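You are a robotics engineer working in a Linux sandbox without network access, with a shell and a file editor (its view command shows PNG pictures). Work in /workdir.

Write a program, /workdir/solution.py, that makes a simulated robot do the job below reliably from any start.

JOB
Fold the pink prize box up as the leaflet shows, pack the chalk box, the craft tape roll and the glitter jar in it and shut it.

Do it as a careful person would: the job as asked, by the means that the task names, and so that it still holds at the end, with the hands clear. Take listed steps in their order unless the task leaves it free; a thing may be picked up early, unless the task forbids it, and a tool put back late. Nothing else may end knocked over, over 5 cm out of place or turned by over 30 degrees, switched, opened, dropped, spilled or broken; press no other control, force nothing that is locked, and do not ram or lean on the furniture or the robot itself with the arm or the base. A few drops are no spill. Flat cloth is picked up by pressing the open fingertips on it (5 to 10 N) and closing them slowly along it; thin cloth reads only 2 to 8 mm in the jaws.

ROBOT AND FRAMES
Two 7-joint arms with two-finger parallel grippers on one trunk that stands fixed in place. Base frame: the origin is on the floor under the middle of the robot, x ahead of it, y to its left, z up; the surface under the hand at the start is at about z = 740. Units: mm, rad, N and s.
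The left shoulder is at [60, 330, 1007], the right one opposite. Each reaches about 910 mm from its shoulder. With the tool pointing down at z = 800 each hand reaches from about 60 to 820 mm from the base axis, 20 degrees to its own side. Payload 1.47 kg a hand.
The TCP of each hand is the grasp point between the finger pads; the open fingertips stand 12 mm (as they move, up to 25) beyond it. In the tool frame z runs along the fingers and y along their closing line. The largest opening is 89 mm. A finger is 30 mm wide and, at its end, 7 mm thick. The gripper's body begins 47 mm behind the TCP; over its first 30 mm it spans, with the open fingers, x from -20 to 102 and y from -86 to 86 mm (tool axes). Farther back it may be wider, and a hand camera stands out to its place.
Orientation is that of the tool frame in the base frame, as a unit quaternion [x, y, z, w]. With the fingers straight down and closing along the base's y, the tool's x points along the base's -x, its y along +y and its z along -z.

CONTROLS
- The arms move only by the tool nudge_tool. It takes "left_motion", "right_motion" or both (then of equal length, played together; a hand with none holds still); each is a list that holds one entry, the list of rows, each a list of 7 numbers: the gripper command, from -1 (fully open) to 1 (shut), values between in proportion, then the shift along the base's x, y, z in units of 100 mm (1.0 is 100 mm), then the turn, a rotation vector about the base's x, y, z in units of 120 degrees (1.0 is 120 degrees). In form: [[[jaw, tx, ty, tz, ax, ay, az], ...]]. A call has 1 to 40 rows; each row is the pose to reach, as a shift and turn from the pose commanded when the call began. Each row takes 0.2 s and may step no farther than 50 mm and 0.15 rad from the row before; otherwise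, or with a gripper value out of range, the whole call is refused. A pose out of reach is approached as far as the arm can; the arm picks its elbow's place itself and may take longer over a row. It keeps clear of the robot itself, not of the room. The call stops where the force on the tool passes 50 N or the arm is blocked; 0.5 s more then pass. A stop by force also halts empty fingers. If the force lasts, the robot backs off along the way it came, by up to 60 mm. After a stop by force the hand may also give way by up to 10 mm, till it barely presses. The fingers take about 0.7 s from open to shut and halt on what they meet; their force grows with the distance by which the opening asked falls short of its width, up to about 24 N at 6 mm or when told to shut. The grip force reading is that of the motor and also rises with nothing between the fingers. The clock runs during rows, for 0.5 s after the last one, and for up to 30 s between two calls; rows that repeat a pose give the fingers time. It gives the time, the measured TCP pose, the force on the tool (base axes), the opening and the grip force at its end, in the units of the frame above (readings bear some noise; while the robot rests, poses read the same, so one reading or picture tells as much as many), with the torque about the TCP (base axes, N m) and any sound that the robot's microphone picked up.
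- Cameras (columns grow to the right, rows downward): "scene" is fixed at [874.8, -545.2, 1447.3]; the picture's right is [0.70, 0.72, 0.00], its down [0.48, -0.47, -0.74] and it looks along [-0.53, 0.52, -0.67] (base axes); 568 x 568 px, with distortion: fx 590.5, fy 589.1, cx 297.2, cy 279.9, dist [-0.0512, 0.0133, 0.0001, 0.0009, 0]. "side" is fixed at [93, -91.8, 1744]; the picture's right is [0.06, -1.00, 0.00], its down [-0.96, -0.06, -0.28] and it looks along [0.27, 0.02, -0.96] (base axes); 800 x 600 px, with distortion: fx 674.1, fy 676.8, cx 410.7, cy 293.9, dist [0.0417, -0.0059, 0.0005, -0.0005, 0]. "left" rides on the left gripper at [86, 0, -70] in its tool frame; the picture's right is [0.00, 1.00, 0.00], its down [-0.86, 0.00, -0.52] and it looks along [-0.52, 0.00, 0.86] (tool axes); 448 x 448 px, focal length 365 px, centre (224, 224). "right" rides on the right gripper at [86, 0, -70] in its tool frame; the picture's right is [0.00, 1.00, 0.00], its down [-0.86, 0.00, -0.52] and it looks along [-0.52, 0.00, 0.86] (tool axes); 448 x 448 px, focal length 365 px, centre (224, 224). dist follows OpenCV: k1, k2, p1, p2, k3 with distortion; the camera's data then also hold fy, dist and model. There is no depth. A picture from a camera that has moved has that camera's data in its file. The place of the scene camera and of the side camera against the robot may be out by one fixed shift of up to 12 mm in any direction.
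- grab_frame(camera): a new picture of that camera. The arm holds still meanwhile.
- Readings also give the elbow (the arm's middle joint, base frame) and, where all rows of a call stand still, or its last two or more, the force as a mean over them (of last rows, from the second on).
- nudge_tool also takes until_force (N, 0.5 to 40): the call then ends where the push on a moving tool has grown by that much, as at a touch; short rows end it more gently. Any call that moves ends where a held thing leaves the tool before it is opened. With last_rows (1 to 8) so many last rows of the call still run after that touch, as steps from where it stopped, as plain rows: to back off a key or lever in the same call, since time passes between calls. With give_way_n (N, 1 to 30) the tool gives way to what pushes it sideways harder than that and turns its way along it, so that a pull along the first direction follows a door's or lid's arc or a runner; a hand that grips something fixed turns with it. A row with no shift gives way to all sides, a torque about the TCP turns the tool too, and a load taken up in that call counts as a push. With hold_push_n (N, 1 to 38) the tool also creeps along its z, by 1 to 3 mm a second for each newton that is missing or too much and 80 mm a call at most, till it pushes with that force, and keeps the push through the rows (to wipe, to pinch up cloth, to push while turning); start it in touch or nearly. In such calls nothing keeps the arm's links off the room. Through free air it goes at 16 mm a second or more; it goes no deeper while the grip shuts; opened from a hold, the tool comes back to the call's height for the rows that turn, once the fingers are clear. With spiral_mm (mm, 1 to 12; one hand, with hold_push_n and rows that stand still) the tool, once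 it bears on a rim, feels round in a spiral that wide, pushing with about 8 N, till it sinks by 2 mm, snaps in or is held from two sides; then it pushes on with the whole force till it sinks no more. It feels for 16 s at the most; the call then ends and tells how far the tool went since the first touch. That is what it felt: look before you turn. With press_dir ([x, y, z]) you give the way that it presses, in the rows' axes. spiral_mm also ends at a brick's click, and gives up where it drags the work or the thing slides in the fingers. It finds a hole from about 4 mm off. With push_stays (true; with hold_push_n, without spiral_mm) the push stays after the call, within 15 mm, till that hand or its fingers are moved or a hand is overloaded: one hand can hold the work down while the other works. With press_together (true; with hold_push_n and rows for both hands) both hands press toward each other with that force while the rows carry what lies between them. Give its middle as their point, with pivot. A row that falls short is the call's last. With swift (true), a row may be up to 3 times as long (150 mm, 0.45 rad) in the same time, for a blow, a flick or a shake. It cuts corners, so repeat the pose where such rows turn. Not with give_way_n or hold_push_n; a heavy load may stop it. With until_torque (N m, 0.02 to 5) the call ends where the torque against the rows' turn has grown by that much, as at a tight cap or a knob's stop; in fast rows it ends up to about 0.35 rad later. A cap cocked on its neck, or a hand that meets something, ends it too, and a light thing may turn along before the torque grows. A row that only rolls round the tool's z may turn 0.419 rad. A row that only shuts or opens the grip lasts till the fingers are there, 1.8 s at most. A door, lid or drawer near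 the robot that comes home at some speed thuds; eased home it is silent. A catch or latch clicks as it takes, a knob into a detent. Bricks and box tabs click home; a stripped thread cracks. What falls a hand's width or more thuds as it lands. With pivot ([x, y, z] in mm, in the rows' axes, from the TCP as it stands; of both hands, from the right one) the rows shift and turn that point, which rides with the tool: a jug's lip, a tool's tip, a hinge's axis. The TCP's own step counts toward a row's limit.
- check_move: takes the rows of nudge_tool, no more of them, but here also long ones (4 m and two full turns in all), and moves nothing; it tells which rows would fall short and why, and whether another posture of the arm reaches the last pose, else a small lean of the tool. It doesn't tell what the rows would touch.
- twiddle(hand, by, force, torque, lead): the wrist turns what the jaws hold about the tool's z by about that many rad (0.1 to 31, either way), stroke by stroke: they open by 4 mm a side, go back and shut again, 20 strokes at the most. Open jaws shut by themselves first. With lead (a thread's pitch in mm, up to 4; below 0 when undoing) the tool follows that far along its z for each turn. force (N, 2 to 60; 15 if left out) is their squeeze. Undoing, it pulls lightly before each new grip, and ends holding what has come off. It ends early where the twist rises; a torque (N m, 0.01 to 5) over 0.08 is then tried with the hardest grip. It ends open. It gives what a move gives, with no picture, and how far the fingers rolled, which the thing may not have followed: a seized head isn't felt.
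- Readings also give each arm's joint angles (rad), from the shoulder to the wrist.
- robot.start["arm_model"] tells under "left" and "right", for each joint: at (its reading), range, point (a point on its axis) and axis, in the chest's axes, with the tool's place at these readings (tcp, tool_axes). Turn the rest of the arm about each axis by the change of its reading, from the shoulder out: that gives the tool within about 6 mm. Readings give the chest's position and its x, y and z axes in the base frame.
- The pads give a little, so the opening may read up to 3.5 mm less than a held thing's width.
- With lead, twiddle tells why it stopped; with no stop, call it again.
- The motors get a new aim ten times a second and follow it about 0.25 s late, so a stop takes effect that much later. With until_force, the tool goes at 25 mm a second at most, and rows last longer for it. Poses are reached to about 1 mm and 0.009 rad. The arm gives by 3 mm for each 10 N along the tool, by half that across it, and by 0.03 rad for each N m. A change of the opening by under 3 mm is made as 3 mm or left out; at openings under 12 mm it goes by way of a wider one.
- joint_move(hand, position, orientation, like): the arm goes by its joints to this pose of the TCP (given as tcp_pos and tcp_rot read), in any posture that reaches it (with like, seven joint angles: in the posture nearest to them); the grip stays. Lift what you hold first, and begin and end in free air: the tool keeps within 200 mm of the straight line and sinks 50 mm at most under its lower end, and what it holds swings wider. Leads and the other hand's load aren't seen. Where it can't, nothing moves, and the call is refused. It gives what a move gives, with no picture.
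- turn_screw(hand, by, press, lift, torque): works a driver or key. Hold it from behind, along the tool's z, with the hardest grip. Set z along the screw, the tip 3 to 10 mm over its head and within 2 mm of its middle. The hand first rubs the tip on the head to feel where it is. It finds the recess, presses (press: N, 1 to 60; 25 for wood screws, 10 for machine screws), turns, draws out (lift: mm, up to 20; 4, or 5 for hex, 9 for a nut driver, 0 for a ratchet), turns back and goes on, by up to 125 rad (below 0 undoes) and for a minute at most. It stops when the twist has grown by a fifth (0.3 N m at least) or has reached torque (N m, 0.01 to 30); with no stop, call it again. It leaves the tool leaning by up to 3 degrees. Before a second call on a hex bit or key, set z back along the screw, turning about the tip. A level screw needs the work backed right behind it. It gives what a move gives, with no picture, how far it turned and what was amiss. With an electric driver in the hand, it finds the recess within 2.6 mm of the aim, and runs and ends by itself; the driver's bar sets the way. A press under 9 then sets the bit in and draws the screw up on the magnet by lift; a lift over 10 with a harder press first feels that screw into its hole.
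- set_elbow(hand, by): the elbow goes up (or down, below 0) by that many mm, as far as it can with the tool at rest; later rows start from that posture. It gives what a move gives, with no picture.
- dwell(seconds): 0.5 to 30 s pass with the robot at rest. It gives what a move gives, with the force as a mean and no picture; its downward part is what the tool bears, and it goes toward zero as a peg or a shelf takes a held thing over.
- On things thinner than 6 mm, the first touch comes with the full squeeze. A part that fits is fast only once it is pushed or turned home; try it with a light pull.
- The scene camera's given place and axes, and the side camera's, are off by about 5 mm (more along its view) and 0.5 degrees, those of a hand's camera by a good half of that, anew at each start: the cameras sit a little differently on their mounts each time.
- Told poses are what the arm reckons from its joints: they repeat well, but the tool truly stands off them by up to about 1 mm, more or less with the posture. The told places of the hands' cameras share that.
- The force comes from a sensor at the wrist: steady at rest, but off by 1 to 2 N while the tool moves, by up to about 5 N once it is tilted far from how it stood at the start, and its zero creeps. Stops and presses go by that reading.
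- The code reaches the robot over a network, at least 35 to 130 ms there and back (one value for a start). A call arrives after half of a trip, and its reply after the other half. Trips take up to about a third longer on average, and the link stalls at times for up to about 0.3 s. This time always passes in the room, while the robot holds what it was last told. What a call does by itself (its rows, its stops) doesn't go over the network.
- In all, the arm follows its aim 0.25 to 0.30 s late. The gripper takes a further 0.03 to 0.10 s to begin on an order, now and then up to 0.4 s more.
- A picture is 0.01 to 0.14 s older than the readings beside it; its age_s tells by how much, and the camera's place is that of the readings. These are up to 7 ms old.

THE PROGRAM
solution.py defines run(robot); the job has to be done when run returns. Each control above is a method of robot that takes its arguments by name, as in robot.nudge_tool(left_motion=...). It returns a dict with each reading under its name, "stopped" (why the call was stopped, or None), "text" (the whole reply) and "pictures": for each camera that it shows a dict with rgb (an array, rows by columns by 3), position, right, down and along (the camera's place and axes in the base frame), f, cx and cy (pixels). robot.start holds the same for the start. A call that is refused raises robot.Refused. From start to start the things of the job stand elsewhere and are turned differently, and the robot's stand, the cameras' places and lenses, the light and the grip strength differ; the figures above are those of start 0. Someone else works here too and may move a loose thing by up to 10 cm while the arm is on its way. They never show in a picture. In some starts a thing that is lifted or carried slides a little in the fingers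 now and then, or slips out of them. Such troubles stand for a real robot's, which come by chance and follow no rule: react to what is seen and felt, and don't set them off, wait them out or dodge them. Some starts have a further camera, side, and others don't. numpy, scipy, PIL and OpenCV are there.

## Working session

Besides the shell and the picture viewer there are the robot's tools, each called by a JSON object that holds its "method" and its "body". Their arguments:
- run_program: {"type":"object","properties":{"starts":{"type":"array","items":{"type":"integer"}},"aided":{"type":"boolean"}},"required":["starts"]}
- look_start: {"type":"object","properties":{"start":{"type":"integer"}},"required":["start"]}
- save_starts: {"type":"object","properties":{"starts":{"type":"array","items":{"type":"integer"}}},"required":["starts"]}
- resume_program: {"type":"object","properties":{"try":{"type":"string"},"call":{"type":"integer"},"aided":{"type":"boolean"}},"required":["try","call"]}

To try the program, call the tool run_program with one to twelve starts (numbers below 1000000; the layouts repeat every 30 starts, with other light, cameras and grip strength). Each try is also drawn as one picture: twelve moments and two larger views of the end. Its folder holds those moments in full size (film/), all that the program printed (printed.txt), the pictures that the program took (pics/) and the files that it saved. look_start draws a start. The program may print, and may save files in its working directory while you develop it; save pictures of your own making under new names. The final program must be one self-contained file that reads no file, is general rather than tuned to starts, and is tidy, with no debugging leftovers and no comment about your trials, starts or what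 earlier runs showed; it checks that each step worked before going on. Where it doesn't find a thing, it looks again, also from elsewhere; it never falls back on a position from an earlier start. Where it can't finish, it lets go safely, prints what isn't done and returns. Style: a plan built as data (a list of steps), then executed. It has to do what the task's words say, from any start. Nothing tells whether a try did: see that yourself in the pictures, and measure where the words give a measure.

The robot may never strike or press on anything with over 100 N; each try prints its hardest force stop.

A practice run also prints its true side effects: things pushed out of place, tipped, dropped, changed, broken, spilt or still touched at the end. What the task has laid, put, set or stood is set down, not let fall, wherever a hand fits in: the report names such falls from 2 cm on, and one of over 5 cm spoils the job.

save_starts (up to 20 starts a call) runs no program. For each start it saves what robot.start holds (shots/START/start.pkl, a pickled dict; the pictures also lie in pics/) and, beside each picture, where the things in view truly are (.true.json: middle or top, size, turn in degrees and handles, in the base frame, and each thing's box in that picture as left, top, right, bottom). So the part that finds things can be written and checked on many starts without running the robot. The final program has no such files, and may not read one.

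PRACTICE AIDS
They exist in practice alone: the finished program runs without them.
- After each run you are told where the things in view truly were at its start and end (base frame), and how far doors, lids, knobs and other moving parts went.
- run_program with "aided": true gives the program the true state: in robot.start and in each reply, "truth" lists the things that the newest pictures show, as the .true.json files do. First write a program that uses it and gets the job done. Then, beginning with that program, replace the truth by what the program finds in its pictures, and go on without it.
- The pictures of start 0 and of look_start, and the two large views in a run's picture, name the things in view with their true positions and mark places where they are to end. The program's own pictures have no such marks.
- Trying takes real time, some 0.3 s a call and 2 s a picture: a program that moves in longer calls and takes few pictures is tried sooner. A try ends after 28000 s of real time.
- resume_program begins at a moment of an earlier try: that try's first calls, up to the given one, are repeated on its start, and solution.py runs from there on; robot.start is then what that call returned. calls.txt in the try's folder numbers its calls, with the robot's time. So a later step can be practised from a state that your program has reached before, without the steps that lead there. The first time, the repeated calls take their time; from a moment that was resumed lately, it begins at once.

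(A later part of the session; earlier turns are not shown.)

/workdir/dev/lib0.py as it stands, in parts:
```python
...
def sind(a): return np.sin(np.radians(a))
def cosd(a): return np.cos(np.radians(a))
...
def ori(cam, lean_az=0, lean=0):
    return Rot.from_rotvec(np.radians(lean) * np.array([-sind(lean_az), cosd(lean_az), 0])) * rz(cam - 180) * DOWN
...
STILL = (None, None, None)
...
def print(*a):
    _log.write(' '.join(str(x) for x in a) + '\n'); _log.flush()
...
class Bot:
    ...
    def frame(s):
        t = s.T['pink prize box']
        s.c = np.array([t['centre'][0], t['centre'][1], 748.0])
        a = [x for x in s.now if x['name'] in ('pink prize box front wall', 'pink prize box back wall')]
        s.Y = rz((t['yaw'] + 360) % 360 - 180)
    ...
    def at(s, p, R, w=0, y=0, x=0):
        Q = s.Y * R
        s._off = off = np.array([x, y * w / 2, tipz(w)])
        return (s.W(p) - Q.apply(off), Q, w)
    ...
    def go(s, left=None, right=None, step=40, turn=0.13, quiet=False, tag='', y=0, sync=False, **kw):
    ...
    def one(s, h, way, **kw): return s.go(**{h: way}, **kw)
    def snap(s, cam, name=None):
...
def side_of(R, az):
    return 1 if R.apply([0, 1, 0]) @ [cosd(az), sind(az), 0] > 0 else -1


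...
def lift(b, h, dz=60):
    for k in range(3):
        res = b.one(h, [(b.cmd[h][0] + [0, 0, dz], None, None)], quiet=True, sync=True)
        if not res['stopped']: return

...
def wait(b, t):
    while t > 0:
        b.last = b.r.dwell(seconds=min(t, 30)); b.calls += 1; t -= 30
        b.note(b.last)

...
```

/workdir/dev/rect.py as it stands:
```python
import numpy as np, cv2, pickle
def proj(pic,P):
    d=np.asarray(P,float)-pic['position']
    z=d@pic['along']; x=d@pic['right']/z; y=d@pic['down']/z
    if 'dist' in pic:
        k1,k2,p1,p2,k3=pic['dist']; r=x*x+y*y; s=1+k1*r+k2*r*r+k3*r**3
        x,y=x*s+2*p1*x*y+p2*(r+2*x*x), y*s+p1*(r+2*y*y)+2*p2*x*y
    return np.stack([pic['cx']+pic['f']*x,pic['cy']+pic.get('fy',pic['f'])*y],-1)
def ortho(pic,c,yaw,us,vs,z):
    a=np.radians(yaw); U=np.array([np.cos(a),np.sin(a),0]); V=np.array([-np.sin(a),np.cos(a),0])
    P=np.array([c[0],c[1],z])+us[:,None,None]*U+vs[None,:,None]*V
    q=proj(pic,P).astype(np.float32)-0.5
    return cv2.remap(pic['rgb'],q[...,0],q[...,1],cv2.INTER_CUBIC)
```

{"method": "resume_program", "body": {"try": "runs/028_start0", "call": 230, "aided": true}}

```text
start 0: the program ran to its end; ended at 576 s after 31 calls; force stops 0; side effects: none; picture: runs/029_start0/film.png
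truly, at the start (base frame, mm): pink prize box middle [402.0, -148.0, 749.0], turned 179.0 degrees; chalk box middle [289.0, 131.0, 758.0], turned 120.0 degrees; pink prize box inside top [402.0, -150.0, 751.0], turned 179.0 degrees; craft tape roll middle [384.0, 150.0, 758.0], turned -35.0 degrees; glitter jar middle [291.0, 49.0, 760.0], turned 150.0 degrees; pink prize box back wall middle [400.0, -244.0, 749.0], turned to -0.0 degrees (shut 90.0, open 0.0); pink prize box left back ear middle [510.0, -245.0, 749.0], turned to 0.0 degrees (shut 90.0, open 0.0); project board middle [401.0, -160.0, 744.0], turned -91.0 degrees; pink prize box left side middle [512.0, -150.0, 749.0], turned to 0.0 degrees (shut 90.0, open 0.0); pink prize box lid middle [398.0, -334.0, 749.0], turned to 0.0 degrees (shut 90.0, open 0.0); pink prize box left lid wing middle [499.0, -339.0, 749.0], turned to 0.0 degrees (shut 90.0, open 0.0); pink prize box right back ear middle [290.0, -241.0, 749.0], turned to 0.0 degrees (shut 90.0, open 0.0); pink prize box right side middle [291.0, -146.0, 749.0], turned to 0.0 degrees (shut 90.0, open 0.0); pink prize box right lid wing middle [298.0, -336.0, 749.0], turned to 0.0 degrees (shut 90.0, open 0.0); pink prize box front wall middle [403.0, -52.0, 749.0], turned to -0.0 degrees (shut 90.0, open 0.0); pink prize box lid flap middle [397.0, -420.0, 749.0], turned to 0.0 degrees (shut 90.0, open 0.0)
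truly, at the end (base frame, mm): pink prize box middle [418.0, -115.0, 749.0], turned 179.0 degrees; chalk box middle [292.0, 129.0, 758.0], turned 120.0 degrees; craft tape roll middle [386.0, 147.0, 758.0], turned -35.0 degrees; glitter jar middle [294.0, 47.0, 760.0], turned 150.0 degrees; pink prize box wall top middle [419.0, -47.0, 797.0], turned to 92.0 degrees (shut 90.0, open 0.0); pink prize box front wall middle [419.0, -43.0, 774.0], turned to 89.4 degrees (shut 90.0, open 0.0); pink prize box lid middle [416.0, -202.0, 852.0], turned to 51.1 degrees (shut 90.0, open 0.0); pink prize box inner wall middle [419.0, -51.0, 774.0], turned to 87.1 degrees (shut 90.0, open 0.0); pink prize box lid flap middle [417.0, -170.0, 925.0], turned to 51.3 degrees (shut 90.0, open 0.0); pink prize box left lid wing middle [497.0, -185.0, 851.0], turned to 96.1 degrees (shut 90.0, open 0.0); pink prize box right lid wing middle [335.0, -182.0, 851.0], turned to 90.9 degrees (shut 90.0, open 0.0); pink prize box right side middle [331.0, -114.0, 774.0], turned to 90.1 degrees (shut 90.0, open 0.0); pink prize box left side middle [504.0, -117.0, 774.0], turned to 90.0 degrees (shut 90.0, open 0.0); pink prize box back wall middle [416.0, -202.0, 768.0], turned to 51.5 degrees (shut 90.0, open 0.0); pink prize box right back ear middle [357.0, -183.0, 773.0], turned to 89.3 degrees (shut 90.0, open 0.0); pink prize box left back ear middle [476.0, -185.0, 773.0], turned to 88.5 degrees (shut 90.0, open 0.0)
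truly, parts that move: pink prize box back wall turns from 90 (shut) to 0 (open) degrees: -0 at the start, -0 to 90.5 on the way, 51.5 at the end; pink prize box left back ear turns from 90 (shut) to 0 (open) degrees: 0 at the start, 0 to 90.1 on the way, 88.5 at the end; pink prize box left side turns from 90 (shut) to 0 (open) degrees: 0 at the start, 0 to 90 on the way, 90 at the end; pink prize box lid turns from 90 (shut) to 0 (open) degrees: 0 at the start, 0 to 85.4 on the way, 51.1 at the end; pink prize box left lid wing turns from 90 (shut) to 0 (open) degrees: 0 at the start, 0 to 96.2 on the way, 96.1 at the end; pink prize box right back ear turns from 90 (shut) to 0 (open) degrees: 0 at the start, 0 to 90.2 on the way, 89.3 at the end; pink prize box right side turns from 90 (shut) to 0 (open) degrees: 0 at the start, 0 to 90.2 on the way, 90.1 at the end; pink prize box right lid wing turns from 90 (shut) to 0 (open) degrees: 0 at the start, 0 to 90.9 on the way, 90.9 at the end
```

```bash
cd /workdir; R=$(ls -d runs/*|tail -1); cat $R/log.txt; cat > dev/zoom.py <<'E'
import cv2,numpy as np,sys,glob
R=sorted(glob.glob('runs/*'))[-1]
x,y,s=map(int,sys.argv[1:4])
ims=[cv2.resize(cv2.imread(glob.glob(f'{R}/v_{int(k):02d}*_scene.png')[0])[y:y+s,x:x+s],(440,440),interpolation=cv2.INTER_CUBIC) for k in sys.argv[4:]]
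while len(ims)%3: ims.append(ims[0]*0)
cv2.imwrite('dev/m1.png',np.vstack([np.hstack(ims[i:i+3]) for i in range(0,len(ims),3)]))
E
python3 dev/zoom.py 190 180 230 2 3 4 5 6 7
```

```text
#1 snap 01 scene B=41 F=89 I=87 SL=90 SR=90 T=92 bL=90 bR=90 flap=64 ~box=417,-118,749,y179,t0
[88.0, -371.1, 1301.0] [0.614, -0.061, -1.227, 2.227, 0.394, 1.264, -0.766] t: 496.8
left_tcp_pos: [420.7, -17.7, 870.8]
left_tcp_rot: [0.695, 0.685, -0.155, 0.155]
left_contact_force: [-0.2, 0.2, 0.2]
left_moment: [-0.01, -0.04, 0.01]
left_gripper_width: 39.6
left_grip_force
[192.7, -329.0, 1273.1]
#4 rim l (0.4,76.1,47.7) e7.8 F(-0.5,0.7,1.1) w40 | 
#5 hold l (1.3,74.8,47.0) e1.6 F(-3.5,3.7,13.7) w41 | F=91
#6 B r (-0.8,-91.4,167.4) e1.3 F(-0.1,-0.5,-1.1) w0 | B=82 lid=5 wL=96 wR=91 ~box=418,-118,749,y179,t0
#7 52 r (-0.3,-39.6,81.9) e1.7 F(-0.2,-0.7,1.5) w0 | B=91 flap=63 lid=45
#8 off l (0.4,75.9,53.2) e7.8 F(-0.1,0.1,0.2) w40 | F=89 stopped in row 4 (left hand): the held thing left the tool; the comman
#9 off l (1.5,75.2,61.4) e0.6 F(-0.3,0.2,0.1) w40 | 
#10 off l (0.3,129.3,129.7) e0.7 F(-0.0,0.9,0.4) w49 | lid=43 ~box=417,-117,749,y179,t0
#11 63 r (-0.1,-34.4,75.6) e2.2 F(-0.1,-1.4,1.7) w0 | lid=54 ~box=417,-116,749,y179,t0
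#12 snap 02 scene B=91 I=87 SL=90 SR=90 T=92 bL=90 bR=90 flap=63 lid=54 wL=96 wR=91 ~box=417,-116,749,y179,t0
#13 near l (-0.2,69.5,98.5) e0.8 F(-0.5,1.0,0.9) w49 | flap=77 lid=56
#14 85 l (0.3,61.9,89.0) e0.5 F(0.1,1.5,1.4) w49 | B=90 flap=92 lid=57 ~box=417,-117,749,y179,t0
#15 104 l (0.1,53.7,84.8) e0.1 F(0.2,2.4,1.1) w49 | B=88 flap=104 lid=59
#16 snap 03 scene B=88 F=89 I=87 SR=90 T=92 bL=90 bR=90 flap=104 lid=59 wL=96 wR=91 ~box=417,-117,749,y179,t0
#17 down l (-0.2,59.7,58.4) e0.6 F(-0.4,2.5,-0.6) w49 | B=90 flap=103 lid=72 ~box=418,-117,749,y179,t0
#17 down r (0.6,-28.6,65.2) e2.3 F(-1.6,-1.1,4.9) w0 | 
#18 snap 04 scene B=90 F=89 I=87 SR=90 T=92 bL=90 bR=90 flap=103 lid=72 wL=96 wR=91 ~box=418,-117,749,y179,t0
#19 off l (-0.6,119.1,118.6) e0.8 F(-0.0,0.4,0.1) w49 | flap=64 lid=75
#20 snap 05 scene B=90 I=87 SL=90 SR=90 T=92 bL=90 bR=90 flap=64 lid=75 wL=96 wR=91 ~box=418,-117,749,y179,t0
#21 84 r (0.3,-27.6,58.6) e0.4 F(-0.3,0.2,2.6) w0 | B=91 flap=59 lid=81
#22 88 r (0.2,-27.1,56.5) e1.3 F(-1.6,-0.7,5.9) w0 | flap=50 lid=84
#23 91 r (0.0,-27.1,55.3) e2.5 F(-2.3,-2.0,9.5) w0 | flap=42 lid=85
#24 press r (0.1,-27.1,55.0) e2.2 F(-2.1,-2.0,9.7) w0 | flap=38
#26 snap 06 scene B=91 I=87 SL=90 SR=90 T=92 bL=90 bR=90 flap=37 lid=85 wL=96 wR=91 ~box=418,-117,749,y179,t0
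#28 away r (-0.5,-200.0,150.2) e0.6 F(-0.2,0.7,-0.3) w0 | B=52 bL=89 bR=89 flap=51 lid=51 ~box=418,-115,749,y179,t0
#29 snap 07 scene B=52 F=89 I=87 SL=90 SR=90 T=92 bL=89 bR=89 flap=51 lid=51 wL=96 wR=91 ~box=418,-115,749,y179,t0
#31 snap 08 scene B=52 F=89 I=87 SL=90 SR=90 T=92 bL=89 bR=89 flap=51 lid=51 wL=96 wR=91 ~box=418,-115,749,y179,t0
```

View /workdir/dev/m1.png

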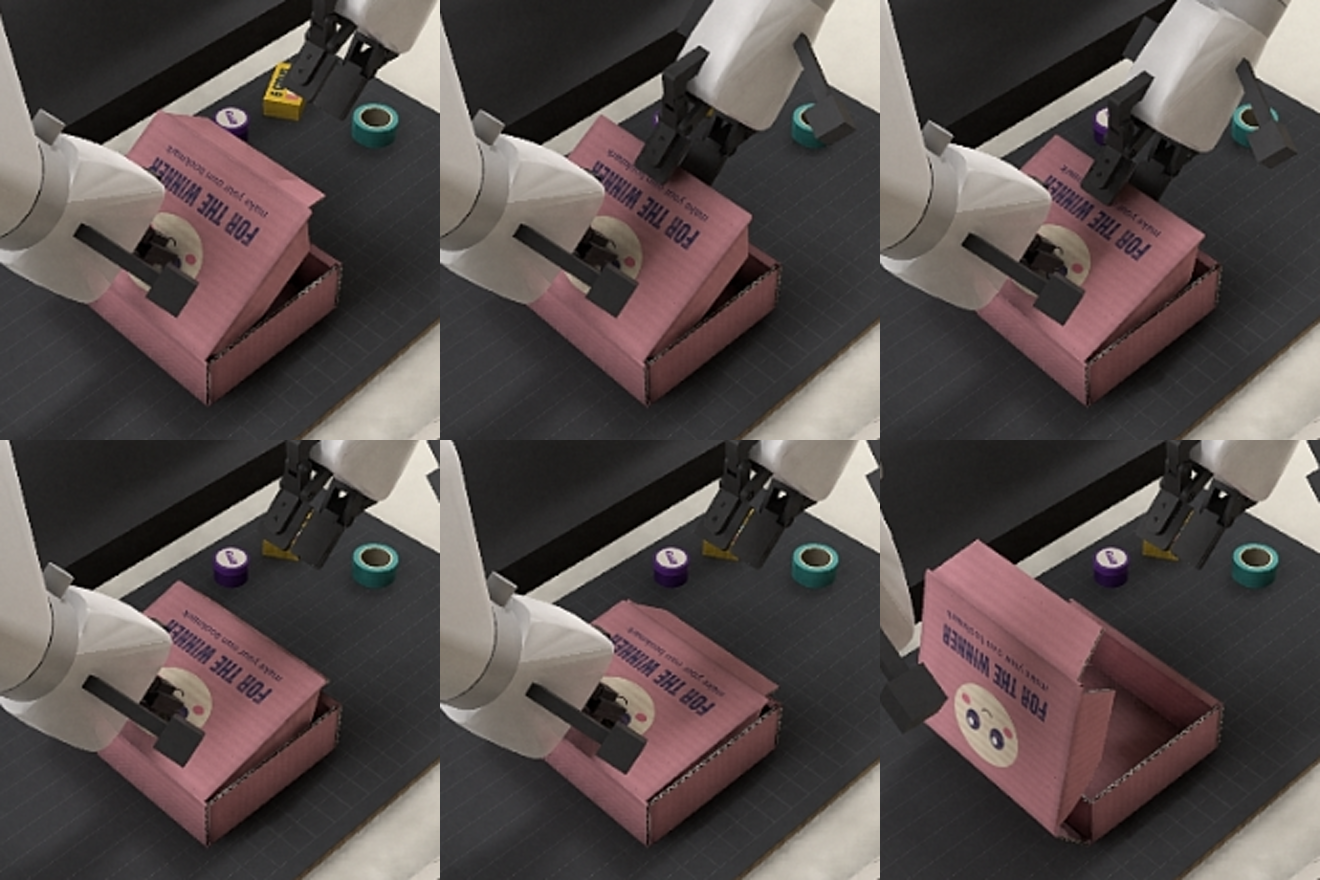

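```bash
cd /workdir; cat > dev/e20.py <<'E'

def main(b):
    b.snap('scene'); b.frame()
    b.cmd['left'][2] = 50; b.cmd['right'][2] = 0
    def C(a, r=45, lean=40): return b.at((0, -72 + r * sind(a) - 0.5 * cosd(a), 49.5 + r * cosd(a) + 0.5 * sind(a)), ori(0, -90, lean), 0)
    y = side_of(ori(0), 90)
    def T(l, a, q, lean, w):
        d = l + a
        p = np.array([-72 + 133 * sind(l) + q * sind(d) - 1.5 * cosd(d), 49.5 + 133 * cosd(l) + q * cosd(d) + 1.5 * sind(d)])
        return b.at((0, *p), ori(0, 90, lean), w, y)
    ls = np.linspace(63, 79, 7)
    b.go(left=[T(l, 103, 26 - (l - 63) * 0.55, 45 - (l - 63) * 1.5, 50 - (l - 63) * 0.6) for l in ls], right=[C(l) for l in ls], tag='down', y=y)
    b.snap('scene')
    b.one('left', [(b.cmd['left'][0] + b.Y.apply([0, 8, 6]), None, None), (b.cmd['left'][0] + b.Y.apply([0, 60, 70]), None, None)], step=8, tag='off', y=y)
    b.snap('scene')
    for a in (85, 90):
        b.one('right', [C(a)], step=3, tag=a)
    b.one('right', [STILL] * 6, hold_push_n=12, press_dir=[0, 0, -1], tag='press')
    wait(b, 10)
    b.snap('scene')
    lift(b, 'right', 80)
    b.one('right', [b.at((0, -200, 150), ori(0), 0)], tag='away')
    b.snap('scene')
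    wait(b, 30)
    b.snap('scene')
E
cat dev/lib0.py dev/e20.py > solution.py; sed -n '243,247p' runs/029_start0/calls.txt
```

```text
243 519.1 s nudge_tool
244 520.3 s nudge_tool
245 521.2 s nudge_tool
246 521.3 s grab_frame
247 522.9 s nudge_tool
```

{"method": "resume_program", "body": {"try": "runs/029_start0", "call": 245, "aided": true}}

```text
start 0: the program ran to its end; ended at 576 s after 15 calls; force stops 0; side effects: none; picture: runs/030_start0/film.png
truly, at the start (base frame, mm): pink prize box middle [402.0, -148.0, 749.0], turned 179.0 degrees; chalk box middle [289.0, 131.0, 758.0], turned 120.0 degrees; pink prize box inside top [402.0, -150.0, 751.0], turned 179.0 degrees; craft tape roll middle [384.0, 150.0, 758.0], turned -35.0 degrees; glitter jar middle [291.0, 49.0, 760.0], turned 150.0 degrees; pink prize box back wall middle [400.0, -244.0, 749.0], turned to -0.0 degrees (shut 90.0, open 0.0); pink prize box left back ear middle [510.0, -245.0, 749.0], turned to 0.0 degrees (shut 90.0, open 0.0); project board middle [401.0, -160.0, 744.0], turned -91.0 degrees; pink prize box left side middle [512.0, -150.0, 749.0], turned to 0.0 degrees (shut 90.0, open 0.0); pink prize box lid middle [398.0, -334.0, 749.0], turned to 0.0 degrees (shut 90.0, open 0.0); pink prize box left lid wing middle [499.0, -339.0, 749.0], turned to 0.0 degrees (shut 90.0, open 0.0); pink prize box right back ear middle [290.0, -241.0, 749.0], turned to 0.0 degrees (shut 90.0, open 0.0); pink prize box right side middle [291.0, -146.0, 749.0], turned to 0.0 degrees (shut 90.0, open 0.0); pink prize box right lid wing middle [298.0, -336.0, 749.0], turned to 0.0 degrees (shut 90.0, open 0.0); pink prize box front wall middle [403.0, -52.0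, 749.0], turned to -0.0 degrees (shut 90.0, open 0.0); pink prize box lid flap middle [397.0, -420.0, 749.0], turned to 0.0 degrees (shut 90.0, open 0.0)
truly, at the end (base frame, mm): pink prize box middle [419.0, -117.0, 749.0], turned 179.0 degrees; chalk box middle [292.0, 129.0, 758.0], turned 120.0 degrees; pink prize box inside top [419.0, -119.0, 751.0], turned 179.0 degrees; craft tape roll middle [386.0, 147.0, 758.0], turned -35.0 degrees; glitter jar middle [294.0, 47.0, 760.0], turned 150.0 degrees; pink prize box wall top middle [419.0, -48.0, 797.0], turned to 92.0 degrees (shut 90.0, open 0.0); pink prize box front wall middle [420.0, -45.0, 774.0], turned to 89.4 degrees (shut 90.0, open 0.0); pink prize box inner wall middle [419.0, -52.0, 774.0], turned to 87.1 degrees (shut 90.0, open 0.0); pink prize box lid flap middle [419.0, -57.0, 774.0], turned to 85.5 degrees (shut 90.0, open 0.0); pink prize box lid middle [419.0, -124.0, 796.0], turned to 94.2 degrees (shut 90.0, open 0.0); pink prize box right lid wing middle [337.0, -121.0, 777.0], turned to 90.9 degrees (shut 90.0, open 0.0); pink prize box left lid wing middle [499.0, -122.0, 777.0], turned to 96.1 degrees (shut 90.0, open 0.0); pink prize box right side middle [332.0, -116.0, 774.0], turned to 90.1 degrees (shut 90.0, open 0.0); pink prize box left side middle [505.0, -118.0, 774.0], turned to 90.0 degrees (shut 90.0, open 0.0); pink prize box back wall middle [418.0, -190.0, 774.0], turned to 87.5 degrees (shut 90.0, open 0.0); pink prize box right back ear middle [359.0, -185.0, 773.0], turned to 89.5 degrees (shut 90.0, open 0.0)
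truly, parts that move: pink prize box back wall turns from 90 (shut) to 0 (open) degrees: -0 at the start, -0 to 90.5 on the way, 87.5 at the end; pink prize box left back ear turns from 90 (shut) to 0 (open) degrees: 0 at the start, 0 to 90.1 on the way, 89.4 at the end; pink prize box left side turns from 90 (shut) to 0 (open) degrees: 0 at the start, 0 to 90 on the way, 90 at the end; pink prize box lid turns from 90 (shut) to 0 (open) degrees: 0 at the start, 0 to 94.2 on the way, 94.2 at the end; pink prize box left lid wing turns from 90 (shut) to 0 (open) degrees: 0 at the start, 0 to 96.2 on the way, 96.1 at the end; pink prize box right back ear turns from 90 (shut) to 0 (open) degrees: 0 at the start, 0 to 90.2 on the way, 89.5 at the end; pink prize box right side turns from 90 (shut) to 0 (open) degrees: 0 at the start, 0 to 90.2 on the way, 90.1 at the end; pink prize box right lid wing turns from 90 (shut) to 0 (open) degrees: 0 at the start, 0 to 90.9 on the way, 90.9 at the end
```

```bash
cd /workdir; R=$(ls -d runs/*|tail -1); cat $R/log.txt; python3 dev/zoom.py 190 180 230 2 3 6
```

```text
#1 snap 01 scene B=88 F=89 I=87 T=92 bL=90 bR=90 flap=104 lid=59 wL=96 wR=91 ~box=417,-117,749,y179,t0
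#2 down l (-1.2,60.9,56.3) e2.1 F(-0.6,3.6,-1.0) w40 | B=90 flap=98 lid=77 ~box=418,-117,749,y179,t0
#2 down r (0.4,-28.1,61.2) e2.6 F(-1.5,-2.3,5.7) w0 | 
#3 snap 02 scene B=90 F=89 I=87 T=92 bL=90 bR=90 flap=98 lid=77 wL=96 wR=91 ~box=418,-117,749,y179,t0
#4 off l (-0.3,119.1,127.9) e0.6 F(-0.1,-0.0,0.0) w39 | SL=90 SR=90 flap=97 lid=80
#5 snap 03 scene B=90 SL=90 SR=90 T=92 bL=90 bR=90 flap=97 lid=80 wL=96 wR=91 ~box=418,-117,749,y179,t0
#6 85 r (0.3,-26.7,54.9) e1.1 F(0.7,-0.4,1.7) w0 | B=91 flap=93 lid=87
#7 90 r (0.5,-26.7,51.0) e1.1 F(-2.4,-0.8,5.2) w0 | B=90 flap=88 lid=93
#8 press r (0.7,-26.5,50.9) e1.3 F(-5.5,-2.0,13.2) w0 | B=91 lid=92
#10 snap 04 scene B=91 SL=90 SR=90 T=92 bL=90 bR=90 flap=88 lid=92 wL=96 wR=91 ~box=419,-117,749,y179,t0
#12 away r (0.5,-198.8,149.6) e1.3 F(-0.1,0.3,-0.4) w0 | B=88 flap=86 lid=94
#13 snap 05 scene B=88 F=89 I=87 SL=90 SR=90 T=92 bR=90 flap=86 lid=94 wL=96 wR=91 ~box=419,-117,749,y179,t0
#15 snap 06 scene B=88 F=89 I=87 SL=90 SR=90 T=92 bR=90 flap=86 lid=94 wL=96 wR=91 ~box=419,-117,749,y179,t0
```

View /workdir/dev/m1.png

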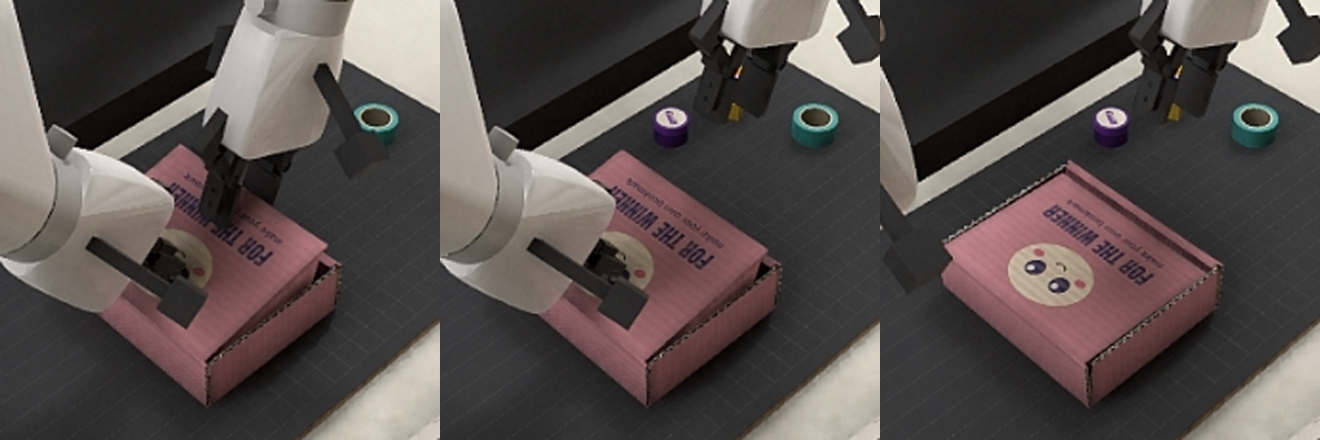

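```bash
cd /workdir
ls runs/*/v_*left.png runs/*/v_*right.png | grep -v 003_; python3 - <<'E'
import cv2,numpy as np,glob
f=sorted(glob.glob('runs/02[12]_start0/v_*left.png'))
print(f)
cv2.imwrite('dev/m1.png',np.hstack([cv2.resize(cv2.imread(x),None,fx=1.7,fy=1.7,interpolation=cv2.INTER_CUBIC) for x in f]))
import pickle,json
for s in range(30):
    d=pickle.load(open(f'shots/{s}/start.pkl','rb'))
    T={}
    for g in glob.glob(f'shots/{s}/pics/*.true.json'):
        e=json.load(open(g))
        for t in (e if isinstance(e,list) else e.get('things',e.get('truth'))): T[t['name']]=t
    p=d['pictures']
    print(s,T['project board']['foot_top_z'],list(p),np.round(p['scene']['position']),round(p['scene']['f']),p['scene']['rgb'].shape[:2],round(p['left']['f']),np.round(d['chest position']),np.round(d['left_tcp_pos']),np.round(d['right_tcp_pos']))
E
```

```text
runs/008_start0/v_01_left.png
runs/008_start0/v_02_left.png
runs/008_start0/v_03_left.png
runs/008_start0/v_04_left.png
runs/008_start0/v_05_left.png
runs/008_start0/v_06_left.png
runs/008_start0/v_07_left.png
runs/008_start0/v_08_left.png
runs/008_start0/v_09_right.png
runs/014_start0/v_04_left.png
runs/017_start0/v_07_left.png
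runs/018_start0/v_07_left.png
runs/019_start0/v_08_left.png
runs/020_start0/v_05_left.png
runs/021_start0/v_03_left.png
runs/022_start0/v_02_left.png
['runs/021_start0/v_03_left.png', 'runs/022_start0/v_02_left.png']
0 [740.0, 748.0] ['scene', 'right', 'left', 'side'] [ 875. -545. 1447.] 590 (568, 568) 365 [  -0.    0. 1007.] [ 424.  185. 1013.] [ 442. -234. 1007.]
1 [740.0, 748.0] ['scene', 'right', 'left', 'side'] [ 669.  513. 1457.] 538 (568, 568) 365 [  -0.    0. 1007.] [ 453.   95. 1038.] [ 403. -226. 1077.]
2 [740.0, 748.0] ['scene', 'right', 'left', 'side'] [ 248. -750. 1417.] 542 (568, 568) 365 [  -0.    0. 1007.] [ 417.  201. 1078.] [ 477. -119. 1038.]
3 [740.0, 748.0] ['scene', 'right', 'left', 'side'] [ 762. -555. 1527.] 581 (568, 568) 365 [  -0.    0. 1007.] [ 424.  184. 1018.] [ 421. -191. 1081.]
4 [740.0, 748.0] ['scene', 'right', 'left', 'side'] [ 711.  385. 1413.] 542 (568, 568) 365 [   0.    0. 1007.] [ 377.  105. 1064.] [ 436. -285. 1031.]
5 [740.0, 748.0] ['scene', 'right', 'left', 'side'] [ 698. -540. 1591.] 517 (568, 568) 365 [  -0.    0. 1007.] [ 422.  190. 1072.] [ 409. -217. 1064.]
6 [740.0, 748.0] ['scene', 'right', 'left', 'side'] [ 722.  381. 1504.] 536 (568, 568) 365 [   0.    0. 1007.] [ 410.  214. 1043.] [ 381.  -92. 1068.]
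7 [740.0, 748.0] ['scene', 'right', 'left', 'side'] [-218.  435. 1806.] 741 (568, 568) 365 [  -0.    0. 1007.] [ 473.  249. 1018.] [ 425. -183. 1078.]
8 [740.0, 748.0] ['scene', 'right', 'left', 'side'] [  18.  188. 1522.] 593 (568, 568) 365 [   0.   -0. 1007.] [ 442.  136. 1022.] [ 389. -251. 1064.]
9 [740.0, 748.0] ['scene', 'right', 'left', 'side'] [  40.  338. 1571.] 604 (568, 568) 365 [  -0.    0. 1007.] [473. 250. 986.] [ 437. -152.  999.]
10 [740.0, 748.0] ['scene', 'right', 'left', 'side'] [ 511.  477. 1427.] 467 (568, 568) 365 [   0.   -0. 1007.] [ 386.   65. 1065.] [ 423. -325. 1004.]
11 [740.0, 748.0] ['scene', 'right', 'left', 'side'] [ -60.  273. 1481.] 624 (568, 568) 365 [  -0.    0. 1007.] [ 451.  108. 1040.] [ 474. -304. 1013.]
12 [740.0, 748.0] ['scene', 'right', 'left', 'side'] [  82.  223. 1599.] 572 (568, 568) 365 [   0.   -0. 1007.] [ 380.   96. 1084.] [ 474. -339. 1048.]
13 [740.0, 748.0] ['scene', 'right', 'left', 'side'] [-159.  357. 1397.] 741 (568, 568) 365 [  -0.   -0. 1007.] [ 374.  116. 1076.] [ 414. -206. 1029.]
14 [740.0, 748.0] ['scene', 'right', 'left', 'side'] [ 771.  330. 1517.] 601 (568, 568) 365 [  -0.    0. 1007.] [ 411.  214. 1065.] [ 417. -200. 1042.]
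15 [740.0, 748.0] ['scene', 'right', 'left', 'side'] [ -16.  278. 1583.] 697 (568, 568) 365 [   0.   -0. 1007.] [ 426.  181. 1031.] [ 565. -223.  988.]
16 [740.0, 748.0] ['scene', 'right', 'left', 'side'] [ -96.  285. 1510.] 711 (568, 568) 365 [   0.   -0. 1007.] [ 434.  159. 1015.] [ 422. -188. 1030.]
17 [740.0, 748.0] ['scene', 'right', 'left', 'side'] [-163.  295. 1505.] 722 (568, 568) 365 [  -0.    0. 1007.] [ 476.  243. 1016.] [ 469. -217. 1006.]
18 [740.0, 748.0] ['scene', 'right', 'left', 'side'] [ -15. 1308. 1673.] 741 (568, 568) 365 [   0.   -0. 1007.] [ 364.  286. 1090.] [ 447. -118. 1016.]
19 [740.0, 748.0] ['scene', 'right', 'left', 'side'] [  77.  898. 1490.] 741 (568, 568) 365 [   0.    0. 1007.] [ 424.  185. 1064.] [ 431. -168. 1026.]
20 [740.0, 748.0] ['scene', 'right', 'left', 'side'] [  27.  267. 1571.] 638 (568, 568) 365 [   0.   -0. 1007.] [ 425.  183. 1081.] [ 407. -220. 1079.]
21 [740.0, 748.0] ['scene', 'right', 'left', 'side'] [ 187. -719. 1499.] 500 (568, 568) 365 [   0.   -0. 1007.] [ 442.  136. 1062.] [ 438. -151. 1015.]
22 [740.0, 748.0] ['scene', 'right', 'left', 'side'] [ 913.  306. 1409.] 489 (568, 568) 365 [   0.   -0. 1007.] [ 432.  165. 1010.] [ 424. -186. 1047.]
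23 [740.0, 748.0] ['scene', 'right', 'left', 'side'] [ 208. -764. 1477.] 657 (568, 568) 365 [   0.    0. 1007.] [453.  94. 986.] [ 398. -237. 1069.]
24 [740.0, 748.0] ['scene', 'right', 'left', 'side'] [ 712.  474. 1423.] 505 (568, 568) 365 [   0.    0. 1007.] [ 424.  186. 1020.] [ 431. -170. 1073.]
25 [740.0, 748.0] ['scene', 'right', 'left', 'side'] [ 356.  567. 1412.] 444 (568, 568) 365 [  -0.   -0. 1007.] [ 482.  124. 1010.] [ 580. -302. 1006.]
26 [740.0, 748.0] ['scene', 'right', 'left', 'side'] [  -2. -665. 1323.] 662 (568, 568) 365 [   0.   -0. 1007.] [ 436.  294. 1034.] [ 454.  -91. 1011.]
27 [740.0, 748.0] ['scene', 'right', 'left', 'side'] [  15.  274. 1576.] 662 (568, 568) 365 [   0.    0. 1007.] [ 471.  250. 1010.] [ 442. -220. 1008.]
28 [740.0, 748.0] ['scene', 'right', 'left', 'side'] [ 313. -688. 1413.] 542 (568, 568) 365 [   0.    0. 1007.] [ 446.  289. 1034.] [ 382.  -88. 1076.]
29 [740.0, 748.0] ['scene', 'right', 'left', 'side'] [ 127.  553. 1367.] 674 (568, 568) 365 [   0.   -0. 1007.] [ 426.  181. 1056.] [ 422. -190. 1055.]
```

View /workdir/dev/m1.png

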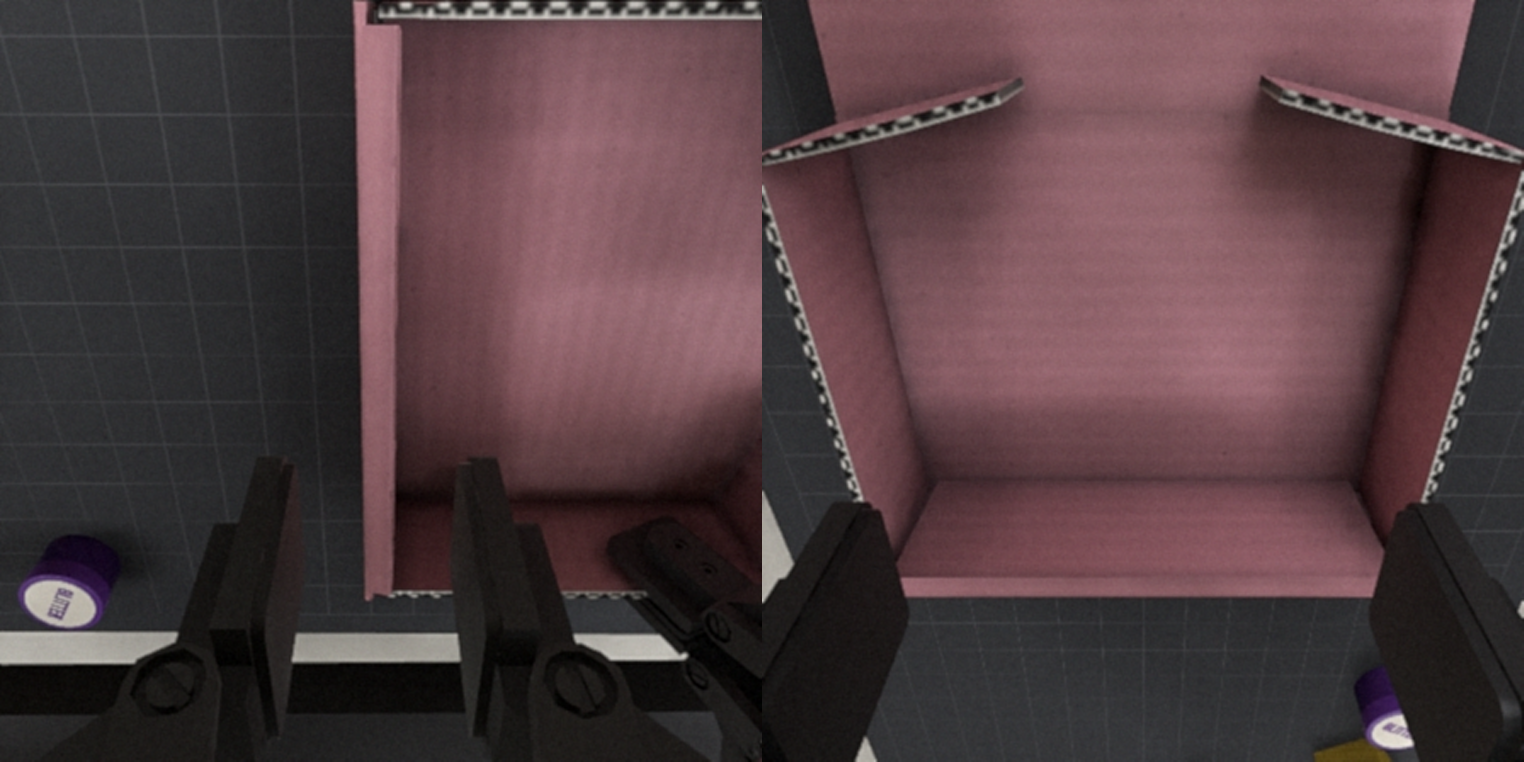

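```bash
cd /workdir; python3 - <<'E'
import cv2,numpy as np,glob,pickle,json,sys
sys.path.insert(0,'dev')
from rect import proj
ims=[]
for s in range(30):
    d=pickle.load(open(f'shots/{s}/start.pkl','rb'))
    T={}
    for g in glob.glob(f'shots/{s}/pics/*.true.json'):
        e=json.load(open(g))
        for t in (e if isinstance(e,list) else e.get('things',e.get('truth'))): T[t['name']]=t
    o=[]
    for cam in ('right','left'):
        p=d['pictures'][cam]; im=p['rgb'].reshape(-1,3).astype(float)
        c=(im[:,0]-im[:,1])/(im.sum(1)/3+10)
        pk=im[(c>0.22)&(im[:,2]>im[:,1]-3)&(im[:,2]<im[:,0])]; g=im[(abs(c)<0.15)&(im.sum(1)<330)&(im.sum(1)>110)]; w=im[(abs(c)<0.15)&(im.sum(1)>400)]
        o.append(' '.join(str(np.median(x,0).astype(int)) if len(x)>50 else '-' for x in (pk,g,w)))
    print(s,' | '.join(o))
    if s<20: ims.append(np.vstack([cv2.resize(d['pictures'][c]['rgb'],(150,150),interpolation=cv2.INTER_AREA) for c in ('scene','right','left')]))
cv2.imwrite('dev/m1.png',np.vstack([np.hstack(ims[:10]),np.hstack(ims[10:])])[:,:,::-1])
print({k:v for k,v in d['pictures']['left'].items() if k!='rgb'})
print({k:v for k,v in d['pictures']['scene'].items() if k!='rgb'})
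E
nproc; free -g | head -2; python3 -c "import cv2,scipy,numpy;print(cv2.__version__,scipy.__version__,numpy.__version__)"
```

```text
0 [185 134 137] [47 45 45] [177 170 157] | [170 123 130] [54 55 57] [196 192 182]
1 [142  92  92] [47 43 43] [159 145 135] | [160 103 104] [62 56 55] [172 158 150]
2 [182 128 133] [50 47 45] [211 201 190] | [152 108 113] [50 51 53] [180 175 167]
3 [150 110 115] [67 65 55] [167 166 156] | [152 102 103] [50 50 51] [179 172 161]
4 [149 105 113] [52 53 57] [182 178 176] | [146 105 113] [52 55 59] [198 199 196]
5 [156 110 111] [58 57 55] [155 149 140] | [180 125 124] [59 58 57] [180 174 160]
6 [55 31 52] [54 47 41] [213 185 154] | [64 45 43] [60 57 53] [207 198 177]
7 [150 102 108] [82 72 60] [214 196 181] | [182 126 126] [54 51 48] [180 174 164]
8 [176 129 141] [45 46 49] [163 161 158] | [171 126 139] [56 58 63] [200 198 197]
9 [242 174 173] [61 57 54] [241 221 208] | [237 134 145] [58 58 56] [203 199 183]
10 [147 107 116] [47 49 54] [177 179 178] | [160 115 122] [56 58 62] [210 208 204]
11 [151 101 105] [93 84 74] [188 166 148] | [144  91  91] [55 51 51] [184 172 161]
12 [137  97 103] [51 46 45] [236 227 208] | [155 112 115] [51 52 54] [175 180 174]
13 [185 133 134] [54 51 48] [212 201 187] | [177 128 131] [52 53 55] [197 196 183]
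14 [153  96  95] [57 49 46] [180 157 138] | [115  75  75] [63 59 58] [197 183 167]
15 [146  98 102] [42 40 42] [177 167 161] | [12  7  5] [55 50 46] [255 226 196]
16 [194 138 141] [53 52 52] [187 176 165] | [209 144 145] [54 51 51] [187 175 161]
17 [163 120 130] [72 69 64] [148 144 140] | [135  90  92] [48 51 53] [166 167 157]
18 [167 115 116] [43 41 41] [175 163 152] | [161 116 121] [46 48 50] [164 164 159]
19 [243 171 172] [45 41 41] [187 179 173] | [218 150 153] [69 65 66] [181 174 172]
20 [166 115 123] [45 43 45] [176 163 157] | [144 106 115] [43 46 51] [162 164 165]
21 [210 148 151] [51 50 50] [178 166 156] | [196 148 154] [51 54 57] [174 177 169]
22 [142  97  99] [74 70 64] [145 138 131] | [146  97  98] [46 44 45] [169 157 146]
23 [159 109 116] [67 59 48] [163 151 141] | [174 113 116] [54 49 49] [198 175 158]
24 [181 127 128] [57 54 51] [152 143 136] | [170 115 115] [58 55 55] [161 154 146]
25 [140  98 103] [89 89 86] [160 155 150] | [150 101 101] [50 47 46] [178 166 150]
26 [185 131 131] [51 47 43] [205 192 173] | [202 138 137] [55 53 51] [204 197 179]
27 [167 117 124] [46 46 48] [157 149 145] | [169 119 123] [56 57 58] [210 208 199]
28 [199 143 147] [50 50 50] [202 193 179] | [133  90  93] [45 44 45] [169 163 152]
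29 [183 126 132] [45 41 41] [194 177 166] | [211 148 153] [59 58 60] [196 189 183]
{'position': array([ 340.5,  181.1, 1125.6]), 'right': array([-0.    ,  1.    , -0.0013]), 'down': array([8.558e-01, 7.000e-04, 5.172e-01]), 'along': array([ 0.5172, -0.0012, -0.8558]), 'f': 364.7, 'cx': 224.0, 'cy': 224.0, 'age_s': 0.043}
{'position': array([ 127.3,  552.7, 1367. ]), 'right': array([-0.8689, -0.4949,  0.    ]), 'down': array([-0.3045,  0.5347, -0.7883]), 'along': array([ 0.3901, -0.685 , -0.6153]), 'f': 674.5, 'cx': 297.2, 'cy': 279.9, 'fy': 673.0, 'dist': array([-0.0512,  0.0133,  0.0001,  0.0009,  0.    ]), 'model': 'radial', 'age_s': 0.055}
2
               total        used        free      shared  buff/cache   available
Mem:               3           0           3           0           0           3
4.12.0 1.16.1 2.3.5
```

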